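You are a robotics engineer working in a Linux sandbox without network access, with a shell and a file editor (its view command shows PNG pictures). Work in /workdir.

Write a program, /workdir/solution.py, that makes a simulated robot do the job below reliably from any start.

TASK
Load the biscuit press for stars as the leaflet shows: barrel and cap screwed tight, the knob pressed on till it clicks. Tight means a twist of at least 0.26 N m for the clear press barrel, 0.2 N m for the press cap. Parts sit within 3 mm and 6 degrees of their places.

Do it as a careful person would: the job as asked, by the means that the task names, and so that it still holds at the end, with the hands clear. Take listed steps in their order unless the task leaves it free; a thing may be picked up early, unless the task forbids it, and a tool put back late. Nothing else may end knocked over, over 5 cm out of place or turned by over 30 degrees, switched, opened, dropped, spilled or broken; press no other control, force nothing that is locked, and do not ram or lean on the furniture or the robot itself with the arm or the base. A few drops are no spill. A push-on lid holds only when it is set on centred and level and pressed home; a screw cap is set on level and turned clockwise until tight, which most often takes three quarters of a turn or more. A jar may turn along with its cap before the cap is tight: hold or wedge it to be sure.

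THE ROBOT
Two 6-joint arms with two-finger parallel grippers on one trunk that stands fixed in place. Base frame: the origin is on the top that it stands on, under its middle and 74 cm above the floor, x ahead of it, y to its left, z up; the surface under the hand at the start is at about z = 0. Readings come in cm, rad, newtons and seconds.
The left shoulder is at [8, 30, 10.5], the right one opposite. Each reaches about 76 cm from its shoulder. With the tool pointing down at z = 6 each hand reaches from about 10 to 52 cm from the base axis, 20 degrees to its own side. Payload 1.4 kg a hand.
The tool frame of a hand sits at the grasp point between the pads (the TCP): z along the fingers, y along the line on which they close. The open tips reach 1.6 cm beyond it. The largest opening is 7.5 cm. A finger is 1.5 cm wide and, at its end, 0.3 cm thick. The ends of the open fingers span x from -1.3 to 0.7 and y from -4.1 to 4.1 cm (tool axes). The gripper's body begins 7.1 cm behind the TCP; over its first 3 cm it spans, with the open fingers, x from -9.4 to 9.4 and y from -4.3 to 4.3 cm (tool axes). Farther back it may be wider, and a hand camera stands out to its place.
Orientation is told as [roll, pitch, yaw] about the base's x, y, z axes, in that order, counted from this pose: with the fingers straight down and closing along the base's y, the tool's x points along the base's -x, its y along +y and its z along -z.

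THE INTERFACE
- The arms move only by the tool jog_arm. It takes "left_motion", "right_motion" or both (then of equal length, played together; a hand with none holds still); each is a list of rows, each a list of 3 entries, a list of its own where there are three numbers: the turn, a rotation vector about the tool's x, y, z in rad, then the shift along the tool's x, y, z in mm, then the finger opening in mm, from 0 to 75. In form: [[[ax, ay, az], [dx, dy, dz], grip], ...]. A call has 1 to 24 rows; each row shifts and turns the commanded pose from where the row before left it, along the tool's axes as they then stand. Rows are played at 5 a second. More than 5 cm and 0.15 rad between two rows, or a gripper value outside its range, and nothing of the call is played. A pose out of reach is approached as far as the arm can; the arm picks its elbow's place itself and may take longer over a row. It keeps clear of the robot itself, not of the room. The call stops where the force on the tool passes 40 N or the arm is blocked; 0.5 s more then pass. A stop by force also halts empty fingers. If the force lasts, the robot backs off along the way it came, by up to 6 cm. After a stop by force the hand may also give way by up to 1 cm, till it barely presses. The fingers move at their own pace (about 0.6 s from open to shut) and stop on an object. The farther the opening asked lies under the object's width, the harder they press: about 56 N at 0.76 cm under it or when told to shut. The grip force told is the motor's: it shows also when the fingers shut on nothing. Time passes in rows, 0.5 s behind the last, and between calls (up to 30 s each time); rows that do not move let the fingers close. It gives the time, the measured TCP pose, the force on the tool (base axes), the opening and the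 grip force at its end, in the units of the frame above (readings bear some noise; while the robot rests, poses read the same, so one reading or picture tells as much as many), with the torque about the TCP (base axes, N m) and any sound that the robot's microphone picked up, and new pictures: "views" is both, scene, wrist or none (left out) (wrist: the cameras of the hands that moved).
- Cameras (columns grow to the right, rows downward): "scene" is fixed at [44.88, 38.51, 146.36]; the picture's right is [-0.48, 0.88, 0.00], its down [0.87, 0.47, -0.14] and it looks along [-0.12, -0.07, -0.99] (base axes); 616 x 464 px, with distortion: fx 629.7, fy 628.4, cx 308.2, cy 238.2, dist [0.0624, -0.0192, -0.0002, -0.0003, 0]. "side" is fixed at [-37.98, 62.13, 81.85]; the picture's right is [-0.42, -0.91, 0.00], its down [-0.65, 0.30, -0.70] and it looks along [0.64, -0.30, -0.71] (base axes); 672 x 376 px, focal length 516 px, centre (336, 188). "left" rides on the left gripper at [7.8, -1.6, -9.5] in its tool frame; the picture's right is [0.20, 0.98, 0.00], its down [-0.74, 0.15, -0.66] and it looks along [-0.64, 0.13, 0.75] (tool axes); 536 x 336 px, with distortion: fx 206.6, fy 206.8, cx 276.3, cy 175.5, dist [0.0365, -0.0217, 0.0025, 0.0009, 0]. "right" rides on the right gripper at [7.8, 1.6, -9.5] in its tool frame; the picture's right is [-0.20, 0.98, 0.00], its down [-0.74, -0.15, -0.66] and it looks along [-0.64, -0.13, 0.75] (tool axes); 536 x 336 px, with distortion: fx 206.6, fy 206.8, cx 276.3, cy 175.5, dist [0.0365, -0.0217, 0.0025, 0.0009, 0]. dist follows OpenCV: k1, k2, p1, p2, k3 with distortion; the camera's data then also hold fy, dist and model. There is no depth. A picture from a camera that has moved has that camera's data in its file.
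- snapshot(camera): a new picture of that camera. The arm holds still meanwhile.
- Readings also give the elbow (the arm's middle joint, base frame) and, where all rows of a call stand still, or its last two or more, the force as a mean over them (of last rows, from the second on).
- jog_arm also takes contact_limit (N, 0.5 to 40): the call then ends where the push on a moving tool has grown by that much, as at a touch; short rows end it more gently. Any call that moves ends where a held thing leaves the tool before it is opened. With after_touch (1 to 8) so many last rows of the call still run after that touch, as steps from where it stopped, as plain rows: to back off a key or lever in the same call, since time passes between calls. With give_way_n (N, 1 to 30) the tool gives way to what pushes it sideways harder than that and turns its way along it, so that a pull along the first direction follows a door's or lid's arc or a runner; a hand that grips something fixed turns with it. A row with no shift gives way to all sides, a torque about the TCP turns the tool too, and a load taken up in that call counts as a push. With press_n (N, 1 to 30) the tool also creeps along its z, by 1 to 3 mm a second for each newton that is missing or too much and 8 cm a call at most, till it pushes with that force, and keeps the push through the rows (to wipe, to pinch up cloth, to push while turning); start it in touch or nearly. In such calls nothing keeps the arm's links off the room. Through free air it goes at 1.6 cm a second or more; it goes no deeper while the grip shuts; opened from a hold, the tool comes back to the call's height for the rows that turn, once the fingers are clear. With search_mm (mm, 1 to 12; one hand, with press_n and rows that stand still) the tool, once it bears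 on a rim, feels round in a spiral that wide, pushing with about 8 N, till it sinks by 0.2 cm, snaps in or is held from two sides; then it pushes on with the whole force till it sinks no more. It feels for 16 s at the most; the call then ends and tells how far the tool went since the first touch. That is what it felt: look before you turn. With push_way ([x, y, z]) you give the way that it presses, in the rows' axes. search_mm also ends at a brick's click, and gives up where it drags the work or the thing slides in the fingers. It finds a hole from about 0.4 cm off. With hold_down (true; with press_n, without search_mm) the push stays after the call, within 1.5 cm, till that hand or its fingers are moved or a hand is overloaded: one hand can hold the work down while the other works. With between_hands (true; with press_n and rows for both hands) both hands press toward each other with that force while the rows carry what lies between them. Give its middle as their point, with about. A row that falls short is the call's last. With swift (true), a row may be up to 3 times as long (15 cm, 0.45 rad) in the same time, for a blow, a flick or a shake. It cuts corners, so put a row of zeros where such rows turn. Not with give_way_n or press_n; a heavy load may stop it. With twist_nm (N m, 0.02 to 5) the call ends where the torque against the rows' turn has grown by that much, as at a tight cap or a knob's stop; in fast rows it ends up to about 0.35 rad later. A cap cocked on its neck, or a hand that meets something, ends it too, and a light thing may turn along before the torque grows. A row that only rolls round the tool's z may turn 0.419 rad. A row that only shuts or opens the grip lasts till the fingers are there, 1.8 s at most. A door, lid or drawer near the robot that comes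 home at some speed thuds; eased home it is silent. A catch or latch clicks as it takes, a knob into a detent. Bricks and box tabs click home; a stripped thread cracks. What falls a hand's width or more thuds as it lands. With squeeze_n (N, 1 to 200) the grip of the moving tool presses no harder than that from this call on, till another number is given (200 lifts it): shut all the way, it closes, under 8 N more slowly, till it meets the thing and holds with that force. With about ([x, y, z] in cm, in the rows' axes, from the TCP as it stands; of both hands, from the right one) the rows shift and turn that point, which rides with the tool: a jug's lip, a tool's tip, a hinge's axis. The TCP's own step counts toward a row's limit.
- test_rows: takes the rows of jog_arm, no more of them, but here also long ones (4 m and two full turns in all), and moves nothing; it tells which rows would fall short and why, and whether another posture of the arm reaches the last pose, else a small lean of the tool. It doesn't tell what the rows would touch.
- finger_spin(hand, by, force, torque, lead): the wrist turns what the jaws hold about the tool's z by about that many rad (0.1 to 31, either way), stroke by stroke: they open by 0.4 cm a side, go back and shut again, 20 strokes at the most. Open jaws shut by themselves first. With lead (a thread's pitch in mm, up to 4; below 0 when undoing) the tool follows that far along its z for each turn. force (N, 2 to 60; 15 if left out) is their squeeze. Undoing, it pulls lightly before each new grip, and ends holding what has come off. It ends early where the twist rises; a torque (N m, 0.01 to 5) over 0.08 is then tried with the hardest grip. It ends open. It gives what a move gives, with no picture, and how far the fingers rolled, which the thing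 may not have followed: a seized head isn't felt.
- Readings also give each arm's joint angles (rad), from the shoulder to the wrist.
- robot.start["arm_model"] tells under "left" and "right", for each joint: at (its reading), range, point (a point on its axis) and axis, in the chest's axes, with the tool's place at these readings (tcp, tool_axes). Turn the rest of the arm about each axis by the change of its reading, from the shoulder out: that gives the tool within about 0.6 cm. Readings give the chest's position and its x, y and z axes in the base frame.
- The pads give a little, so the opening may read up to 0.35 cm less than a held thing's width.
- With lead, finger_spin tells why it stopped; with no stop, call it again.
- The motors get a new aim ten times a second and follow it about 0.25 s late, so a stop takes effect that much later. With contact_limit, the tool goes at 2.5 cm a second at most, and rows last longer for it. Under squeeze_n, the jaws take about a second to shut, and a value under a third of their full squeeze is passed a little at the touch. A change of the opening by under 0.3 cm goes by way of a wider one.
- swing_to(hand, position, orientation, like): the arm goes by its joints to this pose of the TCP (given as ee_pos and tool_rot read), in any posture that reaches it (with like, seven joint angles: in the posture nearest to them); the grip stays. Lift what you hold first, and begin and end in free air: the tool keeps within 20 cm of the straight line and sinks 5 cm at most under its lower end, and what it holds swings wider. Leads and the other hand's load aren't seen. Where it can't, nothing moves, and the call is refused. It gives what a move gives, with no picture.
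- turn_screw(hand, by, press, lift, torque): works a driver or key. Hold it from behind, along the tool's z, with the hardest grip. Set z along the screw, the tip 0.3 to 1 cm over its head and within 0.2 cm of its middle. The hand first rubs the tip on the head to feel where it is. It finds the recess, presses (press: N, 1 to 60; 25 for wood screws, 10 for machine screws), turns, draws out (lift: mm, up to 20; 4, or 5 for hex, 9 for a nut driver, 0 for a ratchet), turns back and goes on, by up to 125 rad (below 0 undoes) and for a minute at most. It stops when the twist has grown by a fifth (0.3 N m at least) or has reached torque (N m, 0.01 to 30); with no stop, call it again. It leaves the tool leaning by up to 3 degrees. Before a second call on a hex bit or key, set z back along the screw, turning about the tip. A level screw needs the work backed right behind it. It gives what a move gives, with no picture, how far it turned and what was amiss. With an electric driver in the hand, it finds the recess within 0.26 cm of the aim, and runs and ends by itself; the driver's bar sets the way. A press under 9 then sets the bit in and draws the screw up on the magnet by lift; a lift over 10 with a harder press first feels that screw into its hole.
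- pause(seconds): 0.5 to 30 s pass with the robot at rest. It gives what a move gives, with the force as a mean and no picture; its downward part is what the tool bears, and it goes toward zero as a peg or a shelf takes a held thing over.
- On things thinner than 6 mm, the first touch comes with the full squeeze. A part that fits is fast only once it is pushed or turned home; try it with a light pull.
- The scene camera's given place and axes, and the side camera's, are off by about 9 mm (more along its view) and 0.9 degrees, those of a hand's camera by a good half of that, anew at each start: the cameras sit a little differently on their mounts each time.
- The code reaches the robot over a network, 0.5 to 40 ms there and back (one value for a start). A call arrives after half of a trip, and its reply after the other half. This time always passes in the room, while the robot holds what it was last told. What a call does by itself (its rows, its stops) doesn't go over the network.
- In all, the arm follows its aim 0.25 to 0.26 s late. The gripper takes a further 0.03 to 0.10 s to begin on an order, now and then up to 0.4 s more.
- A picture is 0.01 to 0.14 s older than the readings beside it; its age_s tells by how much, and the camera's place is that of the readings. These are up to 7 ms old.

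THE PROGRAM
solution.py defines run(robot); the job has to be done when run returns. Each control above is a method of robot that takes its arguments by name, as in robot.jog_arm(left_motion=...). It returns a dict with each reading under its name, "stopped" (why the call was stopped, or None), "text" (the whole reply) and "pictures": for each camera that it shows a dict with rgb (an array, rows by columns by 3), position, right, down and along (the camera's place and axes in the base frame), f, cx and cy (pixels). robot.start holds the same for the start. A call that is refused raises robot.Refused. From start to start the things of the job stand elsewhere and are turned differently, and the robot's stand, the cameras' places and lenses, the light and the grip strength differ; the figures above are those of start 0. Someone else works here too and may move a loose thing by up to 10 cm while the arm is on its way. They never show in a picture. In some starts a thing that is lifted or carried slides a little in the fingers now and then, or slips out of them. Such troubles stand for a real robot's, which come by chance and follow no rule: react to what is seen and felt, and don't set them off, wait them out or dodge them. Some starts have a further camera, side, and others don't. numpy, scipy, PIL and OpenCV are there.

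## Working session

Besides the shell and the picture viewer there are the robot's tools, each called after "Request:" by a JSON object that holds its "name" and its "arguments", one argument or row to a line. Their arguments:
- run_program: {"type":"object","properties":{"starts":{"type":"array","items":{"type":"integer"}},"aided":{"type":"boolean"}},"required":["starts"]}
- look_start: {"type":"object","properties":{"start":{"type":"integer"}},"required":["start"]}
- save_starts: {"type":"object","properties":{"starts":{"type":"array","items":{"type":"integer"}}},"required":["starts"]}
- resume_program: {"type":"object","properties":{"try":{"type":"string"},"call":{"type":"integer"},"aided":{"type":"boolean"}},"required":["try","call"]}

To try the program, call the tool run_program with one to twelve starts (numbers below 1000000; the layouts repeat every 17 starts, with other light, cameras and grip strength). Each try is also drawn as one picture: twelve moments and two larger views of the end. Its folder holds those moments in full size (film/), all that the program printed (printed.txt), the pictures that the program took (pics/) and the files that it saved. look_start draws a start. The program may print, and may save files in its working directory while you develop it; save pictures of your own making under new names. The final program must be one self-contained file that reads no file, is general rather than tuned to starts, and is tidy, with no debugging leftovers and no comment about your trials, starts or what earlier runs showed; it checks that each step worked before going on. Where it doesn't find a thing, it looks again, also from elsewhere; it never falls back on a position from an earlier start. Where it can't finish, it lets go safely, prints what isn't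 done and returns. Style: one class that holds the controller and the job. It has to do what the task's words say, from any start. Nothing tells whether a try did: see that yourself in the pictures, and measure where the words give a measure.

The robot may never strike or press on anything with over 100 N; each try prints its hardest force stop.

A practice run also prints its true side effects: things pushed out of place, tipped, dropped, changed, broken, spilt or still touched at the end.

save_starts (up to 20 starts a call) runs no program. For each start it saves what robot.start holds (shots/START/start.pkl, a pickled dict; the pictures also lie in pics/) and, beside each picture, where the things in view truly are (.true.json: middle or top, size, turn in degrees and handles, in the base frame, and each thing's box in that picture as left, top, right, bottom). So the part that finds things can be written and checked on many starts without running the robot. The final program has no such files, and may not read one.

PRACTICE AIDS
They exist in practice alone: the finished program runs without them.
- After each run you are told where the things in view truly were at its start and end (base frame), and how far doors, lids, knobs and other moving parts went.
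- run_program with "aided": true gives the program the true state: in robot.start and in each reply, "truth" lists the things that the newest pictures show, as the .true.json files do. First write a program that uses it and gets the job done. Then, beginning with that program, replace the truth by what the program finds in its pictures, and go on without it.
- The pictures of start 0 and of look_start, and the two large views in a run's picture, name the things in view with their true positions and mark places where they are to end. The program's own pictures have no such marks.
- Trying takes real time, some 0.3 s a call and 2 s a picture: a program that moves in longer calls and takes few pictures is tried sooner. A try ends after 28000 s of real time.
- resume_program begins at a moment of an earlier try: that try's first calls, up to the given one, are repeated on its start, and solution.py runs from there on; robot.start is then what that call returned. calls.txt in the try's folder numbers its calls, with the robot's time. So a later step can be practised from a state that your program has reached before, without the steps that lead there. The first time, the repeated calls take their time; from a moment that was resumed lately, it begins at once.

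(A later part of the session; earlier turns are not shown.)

```bash
cd /workdir && cat src/b_vision.py
```

```text
    # ------------------------------------------------------------------ the parts

    @staticmethod
    def make_part(name, slot):
        """Sample a part's section: its rims, its sides, its skin and a map of where it is solid."""
        colour, sections = PARTS[name]
        radius, height = (max(corner[k] for section in sections for corner in section) for k in (0, 1))
        solid, opaque = np.zeros((2, int(height * 50) + 10, int(radius * 50) + 10), np.uint8)
        rims, sides, skin, drums = [], [], [], []
        for section in sections:
            corners = np.array([corner[:2] for corner in section], float)
            along = np.roll(corners, -1, 0) - corners
            normals = unit(along)[:, ::-1] * [1, -1]
            filled = np.where(corners[:, :1] == 0, corners - [0.1, 0], corners)
            for image in [solid] if section is GLASS else [solid, opaque]:
                cv2.fillPoly(image, [np.int32(np.round((filled * 50 + 4) * 16))], 1, shift=4)
            for i, corner in enumerate(corners):
                count = max(20, int(corner[0] * 28)) if corner[0] and section is not GLASS else 0
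                rims += [(*corner, (k + 0.5) * 2 * np.pi / count, *normals[i - 1], *normals[i], len(section[i]) == 2)
                         for k in range(count)]
                if along[i, 1] > 0 and corner[0] > 0:
                    drums.append((max(corner[0], corner[0] + along[i, 0]), corner[1], corner[1] + along[i, 1]))
                count = int(norm(along[i]) / 0.22)
                for k in range(count):
                    r, z = corner + along[i] * (k + 0.5) / count
                    if r and (normals[i, 0] > 0.5 or section is not GLASS):
                        sides.append((r, z, *normals[i]))
                        skin += [(r, z, (len(skin) + j) * 2.4, *normals[i]) for j in range(int(r * 6))]
        skin = np.array(skin)[np.linspace(0, len(skin) - 1, 120).astype(int)]
        solid, opaque = (cv2.erode(image, np.ones((3, 3))) > 0 for image in (solid, opaque))
        first = len(ARM_SPREAD) + 6 * slot
        return Record(name=name, colour=colour, radius=radius, height=height, rims=np.array(rims).T,
                      sides=np.array(sides).T, skin=skin.T, solid=solid, opaque=opaque,
                      drums=drums, slot=slice(first, first + 6), rest=None, parent=None, turns=0, tried=[])

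    def known(self):
        return [part for part in self.parts.values() if part.rest is not None]

    def where(self, part, joints=None, state=None):
        """A part's pose: z along its axis, the origin in the middle of its lower end."""
        state = self.state if state is None else state
        return self.frame_of(part.parent, joints, state) @ nudge(state[..., part.slot]) @ part.rest

    def middle(self, part):
        return apply(self.where(part), Z[None] * part.height / 2)[0]

    def top(self, part):
        return apply(self.where(part), Z[None] * part.height)[0]

    def frame_of(self, parent, joints=None, state=None):
        if parent == 'hand':
            return self.tool(joints, state)
        return self.where(self.parts[parent], joints, state) if parent else np.eye(4)

    def assume(self, part, local, spread, parent=None, pivot=None):
        """Take a part to be at a pose in its parent's frame, give or take a shift and a turn about the pivot."""
        pivot = local[:3, 3] if pivot is None else np.array(pivot, float)
        part.parent, part.rest = parent, pose(-pivot) @ local
        self.state[part.slot] = [*pivot, 0, 0, 0]
        self.covariance[part.slot] = self.covariance[:, part.slot] = 0
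        self.doubt(part, spread)

    def doubt(self, part, spread):
        self.covariance[part.slot, part.slot] += np.diag(np.square(spread))

    @staticmethod
    def blocks(part, points, eye, own=False):
        """Whether the part lies between each point and the eye, in its frame. Its own edges show through glass."""
        ways, middle, size = unit(eye - points), Z * part.height / 2, np.hypot(part.radius, part.height / 2)
        nearest = ((middle - points) * ways).sum(1)
        close = (norm(points + nearest[:, None] * ways - middle) < size) & (nearest > -size)
        steps = np.maximum(nearest[close, None] - size, 0.07) + np.arange(0, 2 * size, 0.1)
        trail = points[close, None] + steps[..., None] * ways[close, None]
        cells = np.int32(np.stack([trail[..., 2], np.hypot(trail[..., 0], trail[..., 1])], -1) * 50 + 4.5)
        cells = np.clip(cells, 0, np.array(part.solid.shape) - 1)
        close[close] = (part.opaque if own else part.solid)[cells[..., 0], cells[..., 1]].any(1)
        return close

    def outline(self, part, eye):
        """Points on the part's edges, their directions, and points on its skin, as seen from the eye."""
        out, bearing = np.hypot(eye[0], eye[1]), np.arctan2(eye[1], eye[0])

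        def faces(r, z, angle, nr, nz):
            return nr * (out * np.cos(angle) - r) + nz * (eye[2] - z) > 0

        r, z, angle = part.rims[:3]
        before, after = faces(r, z, angle, *part.rims[3:5]), faces(r, z, angle, *part.rims[5:7])
        shown = (before != after) | (before & (part.rims[7] > 0))
        points = [revolve(r, z, bearing + angle)[shown]]
        along = [revolve(1, 0, bearing + angle + np.pi / 2)[shown]]
        r, z, nr, nz = part.sides
        cosine = (nr * r + nz * (z - eye[2])) / (nr * out + 1e-9)
        shown = np.abs(cosine) < 1
        for side in (1, -1):
            angle = bearing + side * np.arccos(cosine[shown])
            points.append(revolve(r[shown], z[shown], angle))
            along.append(revolve(-nz[shown], nr[shown], angle))
        r, z, angle = part.skin[:3]
        skin = revolve(r, z, bearing + angle)[faces(*part.skin)]
        points, along = np.vstack(points), np.vstack(along)
        shown = ~self.blocks(part, points, eye, own=True)
        return points[shown], along[shown], skin[~self.blocks(part, skin, eye)]

    # ------------------------------------------------------------------ pictures

    def project(self, points):
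        """Pixels of points in the camera's frame."""
        flat = points[..., :2] / np.maximum(points[..., 2:], 0.1)
        r2 = np.minimum(flat[..., :1] ** 2 + flat[..., 1:] ** 2, 3)
        k1, k2, p1, p2, k3 = self.distortion
        gain = 1 + r2 * (k1 + r2 * (k2 + r2 * k3)) + 2 * np.clip(flat @ [p2, p1], -1, 1)[..., None]
        return (flat * gain + r2 * [p2, p1]) * self.focal + self.centre

    def develop(self, picture):
        """Prepare a picture of the hand camera: its colours, and the direction of its edges, sharp and blurred."""
        image = cv2.GaussianBlur(picture['rgb'].astype(np.float32), (0, 0), 0.7)
        dx, dy = (cv2.Sobel(image, -1, k, 1 - k, scale=0.125) for k in (1, 0))
        xx, xy, yy = (dx * dx).sum(2), (dx * dy).sum(2), (dy * dy).sum(2)
        grain = np.dstack([xx - yy, 2 * xy]) / (xx + yy + 40)[..., None]
        crest = (xx + yy) / (cv2.dilate(xx + yy, np.ones((3, 3))) + 1e-3)
        view = Record(joints=self.joints, width=self.width, image=image, soft=cv2.GaussianBlur(grain, (0, 0), 2) * 1.5,
                      grain=grain * np.minimum(1.25 * crest, 1)[..., None])
        self.mask_hand(view)
        return view

    def mask_hand(self, view):
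        """Mark the pixels that the hand leaves free."""
        free = np.zeros(view.image.shape[:2], np.uint8)
        free[2:, 2:-2] = 1
        seen = inverse(self.mount @ nudge(self.state[MOUNT]))
        for side in (1, -1):
            corners = self.project(apply(seen, (np.array(FINGER_BULK) + Y * view.width / 2) * [1, side, 1]))
            cv2.fillConvexPoly(free, cv2.convexHull(np.int32(np.round(corners))), 0)
        free[int(self.project(apply(seen, np.array([[0.7, 0, -5.6]])))[0, 1]):] = 0
        view.free = cv2.erode(free, np.ones((5, 5))) > 0

    @staticmethod
    def unmasked(view, pixels):
        cells = np.int32(np.clip(pixels + 0.5, 0, np.array(view.free.shape[::-1]) - 1))
        return view.free[cells[..., 1], cells[..., 0]]

    def sight(self, part, seen, view, others=()):
        """What a view should show of a part whose pose in the camera's frame is `seen`, in that frame."""
        points, along, skin = self.outline(part, inverse(seen)[:3, 3])
        stride = max(1, int(norm(seen[:3, 3]) / 18), len(points) // 200)
        points, along, skin = apply(seen, points[::stride]), along[::stride] @ seen[:3, :3].T, apply(seen, skin)
        both = np.vstack([points, skin])
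        shown = self.unmasked(view, self.project(both))
        for other, placed in others:
            if other is not part and shown.any():
                back = inverse(placed)
                shown[shown] = ~self.blocks(other, apply(back, both[shown]), back[:3, 3])
        shown, skin = shown[:len(points)], skin[shown[len(points):]]
        faint = part.colour == 'clear' or part.colour == 'white' and part is self.held
        return Record(points=points[shown], normals=self.normals(points[shown], along[shown]), skin=skin,
                      share=shown.mean() if shown.sum() >= 8 else 0, middle=apply(seen, Z[None] * part.height / 2)[0],
                      colour=part.colour, gain=1.25 if faint else 1)

    def normals(self, points, along):
        return unit(self.project(points + 0.01 * along) - self.project(points))[:, ::-1] * [1, -1]

    def finger_sight(self, view, seen):
        """The same for the fingers, given the tool's pose in the camera's frame."""
        points = np.vstack([np.linspace(a, b, count) for a, b, count in FINGER_EDGES]) + Y * view.width / 2
        along = np.vstack([[np.subtract(b, a)] * count for a, b, count in FINGER_EDGES])
        points = apply(seen, np.vstack([points, points * [1, -1, 1]]))
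        along = np.vstack([along, along * [1, -1, 1]]) @ seen[:3, :3].T
        return Record(points=points, normals=self.normals(points, along), skin=points[:0], share=1,
                      middle=seen[:3, 3], gain=1)

    @staticmethod
    def coloured(values, colour):
        """How well pixel values fit a colour, from 0 to 1."""
        r, g, b = np.moveaxis(values + 8, -1, 0)
        margin = {'red': lambda: (r - np.maximum(g, b)) / r - 0.15,
                  'yellow': lambda: np.minimum((g - b) / r - 0.06, np.minimum(g / r - 0.55, 1.08 - g / r)),
                  'green': lambda: np.minimum((g - r) / g - 0.12, (g - b) / g - 0.03),
                  'blue': lambda: np.minimum((b - r) / b - 0.18, (b - g) / b - 0.05),
                  'black': lambda: (150 - values.max(-1)) / 400,
                  'white': lambda: np.minimum(np.minimum(r, b) / 255 - 0.35, 0.3 - np.abs(r - b) / r),
                  'clear': lambda: np.minimum(g / 255 - 0.15, 0.4 - np.abs(r - b) / r)}[colour]()
        return np.clip(margin / 0.08, 0, 1)

    def evidence(self, view, sight, moves, soft=False):
        """How well a view bears out a sight, from 0 to 1, for each of some small moves about its middle."""
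        def pixels(points, most):
            points = points[::1 + len(points) // most]
            return self.project(points + moves[:, None, :3] + np.cross(moves[:, None, 3:], points - sight.middle))

        nx, ny = sight.normals[::1 + len(sight.points) // 70].T
        grain = sample(view.soft if soft else view.grain, pixels(sight.points, 70))
        score = np.maximum((grain[..., 0] * (nx * nx - ny * ny) + grain[..., 1] * 2 * nx * ny).mean(1), 0)
        if len(sight.skin) > 3:
            score = score * self.coloured(sample(view.image, pixels(sight.skin, 24)), sight.colour).mean(1)
        return score * sight.gain

    def lock_on(self, view, sight, covariance):
        """The likeliest move of a sight within its uncertainty, and the evidence for it."""
        values, vectors = np.linalg.eigh(covariance + np.diag([0.04] * 3 + [0] * 3) ** 2)
        root = vectors * np.sqrt(np.maximum(values, 0))
        moves = root.T[:, None]
        shift = self.project(sight.points + moves[..., :3] + np.cross(moves[..., 3:], sight.points - sight.middle))
        blur = np.sqrt((norm(shift - self.project(sight.points)) ** 2).mean(1)) + 1e-6
        random, best, reach = np.random.default_rng(0), np.zeros((1, 6)), 1.5 * blur.max()
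        while True:
            count = int(np.clip(30 * reach ** 2, 60, 2000))
            tries = best[np.arange(count) % len(best)] + random.normal(size=(count, 6)) * np.minimum(1.5, reach / blur)
            tries = np.vstack([best, tries])
            score = self.evidence(view, sight, tries @ root.T, soft=reach > 2.5)
            order = np.argsort(0.006 * (tries ** 2).sum(1) - score)
            if reach < 0.7:
                return root @ tries[order[0]], score[order[0]]
            best, reach = tries[order[:5]], min(reach / 2, 3)

    @staticmethod
    def find_edges(view, pixels, normals, reach):
        """Along each normal: how far off the likeliest edge is, and its contrast (above 0 if it brightens)."""
        steps = np.arange(-reach - 0.75, reach + 0.8, 0.25)
        lines = pixels[:, None] + steps[:, None] * normals[:, None]
        profile = sum(sample(view.image, lines + k * normals[:, None, ::-1] * [1, -1]) for k in (-1, 0, 1)) / 3
        slope = profile[:, 4:] - profile[:, :-4]
        contrast, steps = norm(slope), steps[2:-2]
        peaks = (contrast[:, 1:-1] >= contrast[:, :-2]) & (contrast[:, 1:-1] > contrast[:, 2:])
        merit = peaks * np.sqrt(contrast[:, 1:-1]) * np.exp(-(steps[1:-1] / reach) ** 2)
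        row, at = np.arange(len(pixels)), merit.argmax(1) + 1
        a, b, c = contrast[row, at - 1], contrast[row, at], contrast[row, at + 1]
        offset = steps[at] + 0.125 * (a - c) / np.minimum(a - 2 * b + c, -1e-3)
        found = merit.max(1) > 0
        return offset * found, b * np.sign(slope[row, at].sum(1)) * found

    # ------------------------------------------------------------------ the filter

    def predict(self, view, state, name):
        """The sight of a part, or of the fingers, and how it moves with the state."""
        states = state + 1e-5 * np.eye(len(state) + 1, len(state), -1)
        back, part = inverse(self.camera(view.joints, states)), self.parts.get(name)
        if part:
            seen = back @ self.where(part, view.joints, states)
            others = [(other, back[0] @ self.where(other, view.joints, state)) for other in self.known()]
            squeezed = view.width / (2 * part.radius) if part is self.held and name == 'dough' else 1
            sight = self.sight(part, seen[0] * [1, squeezed, 1, 1], view, others)
        else:
            seen = back @ self.tool(view.joints, states)
            sight = self.finger_sight(view, seen[0])
        seen = seen @ pose(apply(inverse(seen[0]), sight.middle[None])[0])
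        sight.rates = change(seen[0], seen[1:]).T / 1e-5
        return sight

    def measure(self, view, sight, reach, move):
        """The information matrix and vector that the edges near a moved sight give about a change of the state."""
        arms = sight.points - sight.middle
        points = sight.points + move[:3] + np.cross(move[3:], arms)
        pixels = self.project(points)
        offset, contrast = self.find_edges(view, pixels, sight.normals, reach)
        pull = np.stack([((self.project(points + 1e-3 * axis) - pixels) * sight.normals).sum(1)
                         for axis in (X, Y, Z)], 1) / 1e-3
        rows = np.c_[pull, np.cross(arms, pull), np.sign(contrast)]     # the last column: bright sides bloom
        weight = contrast ** 2 / (contrast ** 2 + 150) / (1 + (offset / (0.4 * reach)) ** 2) / 0.7 ** 2
        weight *= min(1, 120 / (weight.sum() + 1e-9))
        h, g = rows.T @ (rows * weight[:, None]), rows.T @ (weight * (offset + rows[:, :6] @ move))
        bloom = h[:6, 6] / (h[6, 6] + 1 / 0.25 ** 2)
        h, g = h[:6, :6] - np.outer(bloom, h[6, :6]), g[:6] - bloom * g[6]
        return sight.rates.T @ h @ sight.rates, sight.rates.T @ g

    def fuse(self, matrix, vector, around):
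        """The state and covariance after a measurement that was taken around another state."""
        covariance = np.linalg.solve(np.eye(len(around)) + self.covariance @ matrix, self.covariance)
        covariance = (covariance + covariance.T) / 2
        return self.state + covariance @ (vector + matrix @ (around - self.state)), covariance

    def drift(self, moved):
        """The play in the joints changes as they move."""
        keep = np.ones(len(self.state))
        keep[PLAY] = np.exp(-np.abs(moved) / 0.03 - norm(moved) / 0.5)
        self.state[PLAY] -= self.lash
        self.state, self.covariance = self.state * keep, self.covariance * np.outer(keep, keep)
        self.covariance[PLAY, PLAY] += np.diag((1 - keep[PLAY] ** 2) * ARM_SPREAD[PLAY] ** 2)
        self.lash = np.clip(self.lash - moved, -LASH, LASH)
        self.state[PLAY] += self.lash

    def root(self, part):
        """The part that a part moves with."""
        return self.parts.get(part.parent, part)

    def jump(self, part):
        """How far a part may slide in the fingers, or be pushed on the table, between two pictures."""
        return SLIDING if part.parent == 'hand' else 0.5 * STANDING + [0, 0, 0, 0, 0, 0.1 * (part.rest[2, 2] < 0.9)]

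    def notice(self, view, name):
        """The evidence for a part in view. Its place is doubted if it is near and fits much better a little way off."""
        sight, part = self.predict(view, self.state, name), self.parts.get(name)
        if sight.share < 0.2:
            return None
        usual = sight.rates @ self.covariance @ sight.rates.T
        here = self.lock_on(view, sight, usual)[1]
        if not part or sight.share < 0.3 or norm(sight.middle) > 24 or (part.height < 1 and part.parent == 'foot'):
            return here
        part = self.root(part)
        rates = sight.rates[:, part.slot] * self.jump(part)
        there = self.lock_on(view, sight, usual + rates @ rates.T)[1]
        if there < max(SURE, here + 0.2):
            return here
        self.doubt(part, self.jump(part))
        self.note(f'JUMP {name} {here:.2f} {there:.2f}')
        return there

    def match(self, view, name):
        """Update the filter by a part, or the fingers, if a view bears it out. Returns the evidence."""
        state, covariance, sight = self.state, self.covariance, self.predict(view, self.state, name)
        move, score = self.lock_on(view, sight, sight.rates @ covariance @ sight.rates.T) if sight.share else (None, 0)
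        for reach in (2.5, 2, 1.5):
            if score > SEEN and sight.share:
                state, covariance = self.fuse(*self.measure(view, sight, reach, move), state)
                sight, move = self.predict(view, state, name), np.zeros(6)
        self.state, self.covariance = state, covariance
        return score

    def track(self, view, names):
        """Match all that is in a view. The plainest come first, as each match narrows the search for the next."""
        scores = {name: score for name in names if (score := self.notice(view, name)) is not None}
        view.shown = {name: self.match(view, name) for name in sorted(scores, key=scores.get, reverse=True)}
        self.mask_hand(view)

    # ------------------------------------------------------------------ searching the pictures

    def lying(self, part):
        """A part's pose on its side, with all that is mounted on it: its top towards x, its middle over the origin."""
        rims = [part.rims[:2]] + [other.rims[:2] + [[0], [SEATS[other.name]]] for other in self.known()
                                  if other.parent == part.name]
        tilts, (r, z) = np.arange(55, 125, 0.25) * DEG, np.hstack(rims)[..., None]
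        lowest = r * np.sin(tilts) - (z - part.height / 2) * np.cos(tilts)
        stable = (lowest.max(0) + (z.max() - part.height) / 2 * np.cos(tilts)).argmin()
        return pose(Z * lowest[:, stable].max(), turn(Y * tilts[stable])) @ pose(-Z * part.height / 2)

    @staticmethod
    def worth(sight):
        """How much a sight counts: less where it is far off or partly hidden."""
        return min(1, sight.share + 0.2) * min(1, (30 / norm(sight.middle)) ** 0.5)

    def scan(self, part, attitude, views, area):
        """For each place of the table's grid: how much the views suggest that the part is there in an attitude."""
        offsets = (TABLE[:CELL, :CELL] - TABLE[:CELL, :CELL].mean((0, 1))).reshape(-1, 3)
        cells = np.argwhere(area.reshape(len(area) // CELL, CELL, -1, CELL).any((1, 3))) * CELL
        placed = pose(TABLE[cells[:, 0], cells[:, 1]] - offsets[0]) @ attitude
        total = np.zeros(area.shape)
        for view in views:
            back = inverse(self.camera(view.joints))
            moves = np.c_[offsets @ back[:3, :3].T, 0 * offsets]
            middles = apply(back @ placed, Z[None] * part.height / 2) + moves[:, :3]
            shown = self.unmasked(view, self.project(middles)) & (middles[..., 2] > 4) & (norm(middles) < FAR)
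            scores, worths = np.zeros((2, *area.shape), np.float32)
            for k in np.flatnonzero(shown.any(1)):
                sight, (i, j) = self.sight(part, back @ placed[k], view), cells[k]
                if sight.share > 0.3:
                    scores[i:i + CELL, j:j + CELL].flat = self.evidence(view, sight, moves, soft=True)
                    worths[i:i + CELL, j:j + CELL].flat = self.worth(sight) * shown[k]
            total += worths * (0.7 * cv2.dilate(scores, np.ones((3, 3))) + 0.3 * scores - 0.22)
        return total * area

    def suppose(self, part, local, spread, views, parent=None):
        """How well the views bear out that a part is near a pose, and what would follow from it."""
        before = self.state, self.covariance, part.rest, part.parent
        self.state, self.covariance = self.state.copy(), self.covariance.copy()
        self.assume(part, local, spread, parent, apply(local, Z[None] * part.height / 2)[0])
        sights = [(self.predict(view, self.state, part.name), view) for view in views]
        sights = [(self.worth(sight) ** 3, view) for sight, view in sights
                  if sight.share > 0.3 and norm(sight.middle) < FAR]
        total = np.array([0, 0.1])
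        for worth, view in sorted(sights, key=lambda pair: -pair[0])[:5]:
            self.drift(np.full(6, 0.5))
            score = self.match(view, part.name)
            self.doubt(part, np.multiply(spread, 0.5 * (score < SURE)))
            total += worth * np.array([score, 1])
        self.drift(np.full(6, 0.5))
        find = Record(score=total[0] / total[1], place=self.middle(part), upright=local[2, 2] > 0.9,
                      belief=(self.state, self.covariance, part.rest, parent))
        self.state, self.covariance, part.rest, part.parent = before
        return find

    def candidates(self, part, attitudes, views, area):
        """The likeliest finds of a part in some attitudes. What lies on its side is tried both ways round."""
        maps, finds = np.array([self.scan(part, attitude, views, area) for attitude in attitudes]), []
        least = 0.02
        for _ in range(6):
            if maps.max() > least:
                k, i, j = np.unravel_index(maps.argmax(), maps.shape)
                for attitude in attitudes[k % 12::12]:
                    spread = [0.8, 0.8, 0.02, 0, 0, 0.12 * (attitude[2, 2] < 0.9)]
                    finds.append(self.suppose(part, pose(TABLE[i, j]) @ attitude, spread, views))
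                least = max(least, 0.4 * maps.max() * (finds[-1].score > SEEN))
                maps[:, norm(TABLE - TABLE[i, j]) < 2] = 0
        return finds

    def search(self, part, views, around=(0, 0, 0), within=99, upright=False):
        """The best find of a part in the views: upright, in its seat or else lying."""
        near = (np.abs(norm(TABLE - self.base) - 39) < 31) & (norm(TABLE - np.multiply(around, [1, 1, 0])) < within)
        for other in self.known():
            if other is not part and other.parent is None:
                near &= self.to_part(other, TABLE + 0.2 * Z + self.where(other)[2, 3] * Z) > 0.7 * part.radius
        table = near & (self.to_room(TABLE + 0.5 * Z) > 0)
        finds = [Record(score=0, upright=True)]
        if part.height < 1:
            finds += self.candidates(part, [pose(Z * REST)], views, table if self.rest is None else near & ~table)
        if part.height > 1 or self.rest is not None:
            finds += self.candidates(part, [pose()], views, table)
        if part.name in SEATS and part is self.busy:
            spread = [0.15, 0.15, 0.4, 0.2, 0.2, 0] if part.height < 1 else [0.1, 0.1, 0.4, 0.02, 0.02, 0]
            finds.append(self.suppose(part, pose(Z * (SEATS[part.name] + 0.3)), spread, views, 'foot'))
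        if part.height > 1 and not upright and max(find.score for find in finds) < SURE:
            spins = pose(axes=turn(np.arange(0, 360, 15)[:, None] * DEG * Z))
            finds += self.candidates(part, spins @ self.lying(part), views, table)
        return max(finds, key=lambda find: find.score)

    def find_leaflet(self, views):
        """Fit the leaflet's lower edge and sides. It leans back on the right of the parts, facing them."""
        edges = np.linspace([(-21, 0, 0), (-21, 0, 0), (21, 0, 0)], [(21, 0, 0), (-21, 0, 24), (21, 0, 24)], 14, axis=1)
        random, spread = np.random.default_rng(0), np.array([20, 10, 20 * DEG])
        tries = [38, -2, 0] + random.uniform(-1, 1, (12000, 3)) * spread
        for size in (0.06, 0.04, 0.02, 0.01, 0.005):
            frames = pose(tries * [1, 1, 0], turn(tries[:, 2:] * Z) @ turn(X * 35.5 * DEG))
            scores = np.zeros(len(tries))
            for view in views:
                seen = inverse(self.camera(view.joints)) @ frames
                points = apply(seen, edges.reshape(-1, 3)).reshape(-1, *edges.shape)
                pixels = self.project(points)
                dx, dy = np.moveaxis(unit(np.gradient(pixels, axis=2)), -1, 0)
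                grain = sample(view.soft, pixels)
                shown = self.unmasked(view, pixels) & (points[..., 2] > 5)
                scores += (shown * (grain[..., 0] * (dy * dy - dx * dx) - grain[..., 1] * 2 * dx * dy)).sum((1, 2))
            best = tries[np.argsort(-scores)[:int(800 * size)]]
            tries = np.vstack([best, best[np.arange(1000) % len(best)] + random.normal(size=(1000, 3)) * size * spread])
        self.leaflet = frames[scores.argmax()]

    def find_rest(self):
        """The rest lies under the row of discs."""
        row = np.array([self.middle(part) * [1, 1, 0] for part in self.known() if part.height < 1])
        along = np.linalg.svd(row - row.mean(0))[2][0]
        self.rest = pose(row.mean(0), turn(Z * np.arctan2(along[1], along[0])))
```

```bash
cd /workdir && cat src/c_motion.py && cat src/e_job.py
```

```text
    # ------------------------------------------------------------------ moving

    def read(self, reply):
        joints = np.array(reply[self.side + '_joint angles'])[JOINTS]
        self.drift(joints - self.joints)
        self.joints, self.reply = joints, reply
        self.width = min(reply[self.side + '_grip_width'], 7.5)

    def strain(self, joints):
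        """How far the joints' aim has to lie beyond them for the pads to push straight down."""
        pivots, axes = self.skeleton(joints)
        return np.cross(axes, apply(self.tool(joints), PAD[None]) - pivots) @ -Z * self.push / STIFFNESS

    def rows(self, path, pace):
        """The rows that lead through some joint angles with the joints' friction allowed for, and their last aim."""
        path = np.vstack([self.joints, np.reshape(path, (-1, 6))])
        lag, aims = np.clip(self.aim - self.bias - self.joints, -FRICTION, FRICTION), [self.aim]
        for before, joints in zip(path, path[1:]):
            lag = np.clip(lag + 8 * (joints - before), -FRICTION, FRICTION)
            aim = joints + lag + self.bias + self.strain(joints)
            aims.append(np.clip(aim, self.limits[:, 0] + 0.004, self.limits[:, 1] - 0.004))
        dense = np.linspace(aims[:-1], aims[1:], 20, endpoint=False, axis=1).reshape(-1, 6)
        dense = np.vstack([dense, aims[-1]])
        poses = self.reading(dense)
        steps = change(poses[:-1], poses[1:])
        progress = np.r_[0, np.cumsum(np.maximum(norm(steps[:, :3]) / pace, norm(steps[:, 3:]) / 0.135) + 1e-9)]
        marks = np.linspace(0, progress[-1], int(progress[-1]) + 2)
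        poses = self.reading(np.stack([np.interp(marks, progress, column) for column in dense.T], 1))
        steps = change(np.eye(4), inverse(poses[:-1]) @ poses[1:])
        return [[step[3:].tolist(), (step[:3] * 10).tolist(), 10 * self.opening] for step in steps], aims[-1]

    def play(self, path=(), pace=3.5, look=False, **options):
        """Move through some joint angles, or only the fingers. Returns why the arm did not get there, if it didn't."""
        still = [[[0, 0, 0], [0, 0, 0], 10 * self.opening]]
        rows, aim = self.rows(path, pace) if len(path) else (still, self.aim)
        rows += still * look
        for first in range(0, len(rows), 24):
            views = {'views': 'wrist'} if look and first + 24 >= len(rows) else {}
            self.read(self.robot.jog_arm(**{self.side + '_motion': rows[first:first + 24]}, **views, **options))
            heard = str(self.reply.get('heard'))
            self.clicked |= self.busy is self.parts['knob'] and ('snap' in heard or 'click' in heard)
            trouble = self.reply['stopped'] or ('out of reach' if 'out of reach' in self.reply['text'] else None)
            if trouble:
                break
        self.aim = aim
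        if trouble:
            self.aim, self.bias = self.joints, np.zeros(6)
        if self.held and self.width < self.held.width - 0.5:
            part, self.held = self.held, None
            self.assume(part, pose(self.middle(part) * [1, 1, 0]), 0.1 * STANDING)
            raise RuntimeError(f'the {part.name} slipped out of the fingers')
        if look:
            self.look(None if trouble else self.reply)
        return trouble

    def look(self, reply=None):
        """Take in a picture of the hand camera."""
        reply = reply or self.robot.snapshot(camera=self.side)
        view = self.develop(reply['pictures'][self.side])
        if self.held:
            self.doubt(self.held, [0.02, 0.005, 0.02, 0.1 * DEG, 0.3 * DEG, 0.1 * DEG])
        bearing = max(norm(np.array(self.reply[self.side + '_ft_force'])) - 4, 0)     # a push bends the arm
        self.covariance[PLAY, PLAY] += np.eye(6) * (0.1 * DEG * bearing) ** 2
        self.track(view, [part.name for part in self.known()] + ['fingers'] * self.surveying)
        self.view = view

    def fingers(self, opening, **options):
        self.opening = float(np.clip(opening, 0, 7.5))
        return self.play(**options)

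    def reach(self, goal, about=None):
        """Joint angles for poses of the tool, tilted outward about a point as far as the joints' ends demand."""
        about = goal[..., :3, 3] if about is None else about
        across = unit(np.cross(goal[..., :3, 3] - self.base, Z))
        tilts = np.r_[0:8:1, 8:20:2, 20:50:4].reshape(-1, *[1] * across.ndim) * DEG
        joints, room = self.solve(pose(about, turn(across * tilts)) @ pose(-about) @ goal)
        first = (room > 0.015).argmax(0)
        return np.take_along_axis(joints, first[None, ..., None], 0)[0], room.max(0) > 0.015

    def glide(self, goal, pace=1.0, **options):
        """Move the tool straight to a pose."""
        start = self.tool()
        way = change(start, goal)
        steps = way * np.linspace(0, 1, 2 + int(max(norm(way[:3]) / 0.8, norm(way[3:]) / 0.1)))[1:, None]
        path, possible = self.reach(pose(start[:3, 3] + steps[:, :3], turn(steps[:, 3:]) @ start[:3, :3]))
        if not possible.all():
            raise RuntimeError('a place is out of reach')
        return self.play(path, pace, **options)

    def trim(self, point, place):
        """The turns of the base, the shoulder and the wrist's pitch that take a point of the tool to a place."""
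        at, (pivots, axes), turns = apply(self.tool(), point[None])[0], self.skeleton(self.joints), np.zeros(6)
        turns[[0, 1, 3]] = np.linalg.solve(np.cross(axes, at - pivots)[[0, 1, 3]].T, place - at)
        return turns

    def shift(self, turns, **options):
        """Turn the joints a little, making up for what a load keeps them short of their aim."""
        excess = self.aim - self.bias - self.joints
        self.bias = self.bias + excess - np.clip(excess, -FRICTION, FRICTION)
        return self.play([self.joints + turns], **options)

    def settle(self, point, place, fine=0.0017, height=True):
        """Creep till a point of the tool is at a place, or would get there by the shoulder alone.

        Every joint that moves adds its own stick and slip, so only those move that have to."""
        for count in range(7):
            turns = self.trim(point, place)
            turns *= np.abs(turns) > [fine, 3 * fine if height else np.inf, 0, fine, 0, 0]
            if not turns.any() or norm(apply(self.tool(), point[None])[0] - place) < 45 * fine:
                break
            self.shift(0.85 * turns)
        return count == 0

    # ------------------------------------------------------------------ keeping clear

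    def spheres(self, joints, opening, load=None):
        """Spheres that cover the fingers, the hand, a load (points in the tool's frame) and the arm."""
        finger = FINGER_SPHERES + [0, opening / 2, 0, 0]
        load = np.zeros((0, 3)) if load is None else load
        hand = np.vstack([finger, finger * [1, -1, 1, 1], np.c_[load, np.full(len(load), 0.05)], HAND_SPHERES])
        points, axes = self.skeleton(joints)
        points[..., 2, 2] -= np.interp(joints[..., 2], *ELBOW_DROP)
        arm = [points[..., j, :] + share * (points[..., j + 1, :] - points[..., j, :])
               for j, shares in ((1, (0.4, 0.6, 0.8)), (2, (0, 0.2, 0.4, 0.6, 0.8)), (3, (0, 1))) for share in shares]
        arm = np.stack(arm + [points[..., 4, :] + 3.5 * axes[..., 4, :]], -2)
        centres = np.concatenate([apply(self.tool(joints), hand[:, :3]), arm], -2)
        return centres, np.r_[hand[:, 3], [3.8] * arm.shape[-2]]

    @staticmethod
    def to_drum(points, radius, low, high):
        """Distance from points to an upright cylinder on the z axis."""
        out = np.maximum(np.hypot(points[..., 0], points[..., 1]) - radius, 0)
        return np.hypot(out, np.maximum(np.maximum(low - points[..., 2], points[..., 2] - high), 0))

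    def to_part(self, part, points, placed=None):
        points = apply(inverse(self.where(part) if placed is None else placed), points)
        return np.min([self.to_drum(points, *drum) for drum in part.drums], 0)

    def to_room(self, points):
        """Distance from points to the trunk, the space behind it, the leaflet and the disc rest."""
        def to_box(frame, low, high):
            local = apply(inverse(frame), points)
            return norm(np.maximum(np.maximum(low - local, local - high), 0))

        gaps = [self.to_drum(points, 6, 0, 9), self.to_drum(points, 3, 0, 150),
                to_box(np.eye(4), np.array([-99, -99, 0]), np.array([-14.5, 12, 11.5])),
                to_box(np.eye(4), np.array([-99, -99, 0]), np.array([-19, 13, 18]))]
        if self.leaflet is not None:
            gaps.append(to_box(self.leaflet, np.array([-22, -30, -1]), np.array([22, 0.6, 33])))
        if self.rest is not None:
            gaps += [to_box(self.rest, np.array([-14.5, -3, 0]), np.array([14.5, 3, 0.7])),
                     to_box(self.rest, np.array([-14.5, -1.2, 0]), np.array([14.5, 1.2, REST]))]
        return np.min(gaps, 0)

    def to_arm(self, joints, points):
        """How far points are outside the space that the robot keeps free round the upper arm and its base."""
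        shoulder, elbow = np.moveaxis(self.skeleton(joints)[0][..., None, 1:3, :], -2, 0)
        upper, points = unit(elbow - shoulder), points - shoulder
        along = np.clip((points * upper).sum(-1), 0, 26)[..., None]
        plate = norm(np.maximum(np.abs(points + shoulder - self.base) - [0.4, 7.6, 4.1], 0))
        return np.minimum(norm(points - along * upper) - 5.2, plate - 4.4)

    def leeway(self, joints):
        """About how far the hand is from where the robot would refuse to go."""
        return (self.to_arm(joints, apply(self.reading(joints), OPEN_HAND[:, :3])) - OPEN_HAND[:, 3]).min(-1)

    def clearance(self, joints, opening=None, load=None, skip=(), straddled=None):
        """The least gap between the arm with its load and everything else, at each set of joint angles."""
        centres, radii = self.spheres(joints, self.opening if opening is None else opening, load)
        fingers, loaded = 2 * len(FINGER_SPHERES), 2 * len(FINGER_SPHERES) + (0 if load is None else len(load))
        floor = np.where(np.arange(len(radii)) < loaded, -3 if straddled else 0, 0.8)
        gaps = np.minimum(self.to_room(centres), centres[..., 2] - floor)
        gaps[..., :loaded] = np.minimum(gaps[..., :loaded], self.to_arm(joints, centres[..., :loaded, :]) + 1.5)
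        for part in self.known():
            if self.root(part) is not self.held and part.name not in skip:
                first = fingers if straddled and self.root(part) is self.root(straddled) else 0
                gaps[..., first:] = np.minimum(gaps[..., first:], self.to_part(part, centres[..., first:, :]))
        return np.minimum((gaps - radii).min(-1), 4)

    def members(self, part):
        return [other for other in self.known() if self.root(other) is part or other is part]

    def hull(self, part):
        """Points that cover a part and all that is mounted on it."""
        return np.vstack([apply(self.where(member), revolve(radius, z, np.arange(8) * np.pi / 4))
                          for member in self.members(part) for radius, low, high in member.drums
                          for z in np.linspace(low, high, 1 + int((high - low + 1.5) / 2))])

    def load(self):
        return apply(inverse(self.tool()), self.hull(self.held)) if self.held else None

    def grasped(self):
        """The held part's pose in the tool's frame."""
        return inverse(self.tool()) @ self.where(self.held)

    def column(self, joints, rise=None):
        """Joint angles that raise the tool straight from a pose as far as it can go, and their heights."""
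        start = self.tool(joints)
        rise = rise or max(1.5, 32.5 - start[2, 3])
        rises = np.linspace(0, rise, 2 + int(rise / 1.5))
        path, possible = self.reach(pose(rises[:, None] * Z) @ start)
        path[0], possible[0] = joints, True
        count = np.cumprod(possible).sum()
        return path[:count], start[2, 3] + rises[:count]

    def rise(self, height, look=True):
        self.play(self.column(self.joints, max(height, 0.5))[0][1:], 1.5, look)

    def route(self, goal, straddled=None):
        """A clear path to some joint angles, if there is one: up, across and down, no higher than need be."""
        load = self.load()
        (up, up_heights), (down, down_heights) = self.column(self.joints), self.column(goal)
        gaps = [self.clearance(path, load=load, straddled=straddled) for path in (up, down)]
        gaps = [np.minimum.accumulate(np.where(gap > min(gap[0] - 0.15, 1.2), 4, gap)) for gap in gaps]
        best, widest = None, 0.3
        for height in np.arange(3, 34, 3):
            i, j = (max(np.searchsorted(heights, height) - 1, 0) for heights in (up_heights, down_heights))
            for shares, posture in DETOURS[:1 if height < 31 else None]:
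                ends = up[i] + np.outer([0, *shares, 1], down[j] - up[i])
                ends[1:-1, 1:5] = posture
                count = 4 + int(np.abs(np.diff(ends, axis=0)).max() / 0.05)
                across = np.linspace(ends[:-1], ends[1:], count, axis=1).reshape(-1, 6)
                gap = min(self.clearance(across, load=load).min(), self.leeway(across).min() + 0.3,
                          gaps[0][i], gaps[1][j])
                if gap > widest:
                    best, widest = np.vstack([up[1:i + 1], across[1:], down[:j][::-1]]), gap
                if gap > 1.8:
                    return best
        return best

    def travel(self, goal, look=True, straddled=None):
        """Go to some joint angles by a clear path."""
        self.bias = np.clip(self.bias, -0.01, 0.01)
        path = self.route(goal, straddled)
        if path is None:
            raise RuntimeError('no clear way for the arm')
        trouble = self.play(path, 3 if self.held else 4.5, look)
        if trouble and np.abs(self.joints - goal).max() > 0.08:
            raise RuntimeError(f'the arm was held up ({trouble})')


    # ------------------------------------------------------------------ the steps of the leaflet

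    def stand_foot(self, foot, slack=0.3):
        """See that the foot stands upright where there is room to work on it."""
        place = self.free_places(foot, slack)[0]
        if self.held is foot or norm(place - self.where(foot)[:3, 3]) > 0.5:
            self.take(foot, place)
            self.set_down(0)

    def lay_in(self, part):
        """Drop a flat part into the foot, from as low as the fingertips allow."""
        foot = self.parts['foot']
        if part.parent == 'foot':
            self.flatten(part)
        else:
            heading = self.approach(part, foot)
            self.hover(foot, heading, self.above_tips() + 0.22)
            level = self.above_tips() + 0.22
            self.creep_over(lambda: self.top(foot) + level * Z, 0)
            self.lower(self.top(foot) + level * Z, 0)
            self.settle(self.grasped()[:3, 3], self.top(foot) + level * Z, fine=0.0025, height=False)
            self.leave()
        if not self.seated(part):
            raise RuntimeError(f'the {part.name} does not lie flat in the foot')

    def flatten(self, part):
        """Push a flat part that has caught on the foot's rim inward, with the fingertips just above the rim."""
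        foot = self.parts['foot']
        lean, grips = self.where(part)[:3, 2], self.grips(foot.height + 1.1, (0, 8, 16))
        across = np.arctan2(lean[1], lean[0]) + np.array([[-1], [1]]) * np.pi / 2
        spins = pose(axes=self.where(foot)[:3, :3].T @ turn(across * Z))
        index = self.best(*self.rate(self.where(foot) @ spins[:, None] @ grips, 1.5, opening=7.5, straddled=foot))
        if not index:
            raise RuntimeError(f'no room to push the {part.name} in')
        self.reach_for(foot, spins[index[0]], grips[index[1]])
        self.fingers(5.05)
        self.fingers(6.5)
        self.assume(part, pose(Z * SEATS[part.name]), [0.1, 0.1, 0.15, 2 * DEG, 2 * DEG, 0], 'foot')
        self.rise(3)

    def screw_on(self, part):
        """Set a part on its thread, screw it down on the table and tighten it between the hands."""
        foot, rod = self.parts['foot'], self.parts['plunger']
        if part.parent == 'foot':
            self.grip_in_place(part)
            self.shut(part)
        else:
            heading = self.approach(part, rod if part.name == 'cap' else foot)
            if part.name == 'cap':
                self.insert(rod, heading, 1.4, 0.6)
                self.insert(self.parts['barrel'], heading, 0, 0.4)
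            else:
                self.insert(foot, heading, 0, 0.2)
            self.held, part.turns = None, 0
            self.assume(part, pose(Z * (SEATS[part.name] + TURNS * PITCH)), [0.05, 0.05, 0.1, 0, 0, 0], 'foot')
        self.checkpoint(part.name + '_on')
        self.screw(part, max(TURNS + 0.15 - part.turns, 0.5))
        self.checkpoint(part.name + '_screwed')
        self.lift_press(part)
        twist = self.tighten()
        self.set_down()
        if twist <= TIGHT:
            raise RuntimeError(f'the {part.name} is not tight')
        print(f'The {part.name} is tight, by a twist of {twist:.2f} N m.')

    def slide_in(self, part):
        """Lower a part into the barrel, or over the rod, as far as the fingers can follow it."""
        if part.parent == 'foot':
            return
        target = self.parts['plunger' if part.name == 'sleeve' else 'barrel']
        heading = self.approach(part, target)
        self.insert(target, heading, 0, 0.6)
        level = SEATS[part.name] + 0.1
        if part.name == 'dough':
            level = max(level, self.top(target)[2] + 0.4 + self.above_tips())
        self.glide(self.bring(self.top(target) * [1, 1, 0] + level * Z, heading), pace=0.6, look=True)
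        self.note('in')
        if self.where(part)[2, 3] > level + 0.8:
            raise RuntimeError(f'the {part.name} is stuck')
        self.leave()

    def press_on(self, knob):
        """Set the knob on the rod and push, harder and harder, till it clicks."""
        rod = self.parts['plunger']
        if knob.parent == 'foot':
            self.shut_on(knob, *self.grip_in_place(knob))
        else:
            self.insert(rod, self.approach(knob, rod), 0, 0.6)
        for push in (8, 14, 20, 26, 32):
            if not self.clicked:
                self.bear(push)
        self.note(f'pushed {self.push} {self.clicked}')
        self.bear(0)
        self.leave()
        if not self.clicked:
            raise RuntimeError('the knob has not clicked')
        print('The knob has clicked.')

    # ------------------------------------------------------------------ the job

    def recover(self, part):
        """After a mishap: get the hands free of the press, and see anew where it and the part in work are."""
        foot = self.parts['foot']
        self.other.withdraw()
        if self.push:
            self.bear(0)
        if not self.held:
            self.fingers(max(self.opening, self.loose()))
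        lowest = apply(self.tool(), self.load() if self.held else TIPS)[:, 2].min()
        close = norm((self.tool()[:3, 3] - self.middle(foot))[:2]) < 8 and self.held is not foot
        self.rise(max(12, close * self.hull(foot)[:, 2].max()) + 1.5 - lowest)
        if self.held is foot:
            return
        views = self.locate(foot, [self.view])
        if self.root(part) not in (foot, self.held) or part.parent == 'foot' and part.height < 1:
            self.locate(part, views)

    def attempt(self, step, part):
        """Carry out a step, trying again after mishaps."""
        self.busy = part
        for tries in range(6):
            try:
                if tries:
                    self.recover(part)
                    self.stand_foot(self.parts['foot'], slack=1.2)
                return step(part)
            except (RuntimeError, self.robot.Refused) as trouble:
                self.note(f'FAILED {trouble}')
                if tries == 5:
                    raise
                print(f'Trying the {part.name} again because {trouble}.')

    def stand_back(self):
        """Set down whatever is still held, and take the hands away."""
        self.push = 0
        self.other.withdraw()
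        if self.held:
            self.set_down()
        self.fingers(7.5)
        self.rise(3, look=False)
        self.travel(PARKED, look=False)

    def steps(self):
        return [('foot', self.stand_foot), ('star disc', self.lay_in), ('ring', self.lay_in), ('barrel', self.screw_on),
                ('dough', self.slide_in), ('plunger', self.slide_in), ('cap', self.screw_on), ('sleeve', self.slide_in),
                ('knob', self.press_on)]

    def work(self):
        steps = self.steps()
        try:
            self.survey()
            self.other.get_ready(self.leaflet)
            while steps:
                name, step = steps[0]
                self.checkpoint(name)
                self.attempt(step, self.parts[name])
                steps.pop(0)
            print('The press is loaded for stars.')
        except (RuntimeError, LookupError, self.robot.Refused) as trouble:
            print(f'Stopped because {trouble}. Not done: ' + ', '.join(name for name, _ in steps) + '.')
        for _ in range(3):
            try:
                return self.stand_back()
            except (RuntimeError, self.robot.Refused) as trouble:
                print(f'Could not stand back because {trouble}.')


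def run(robot):
    BiscuitPress(robot).work()
```

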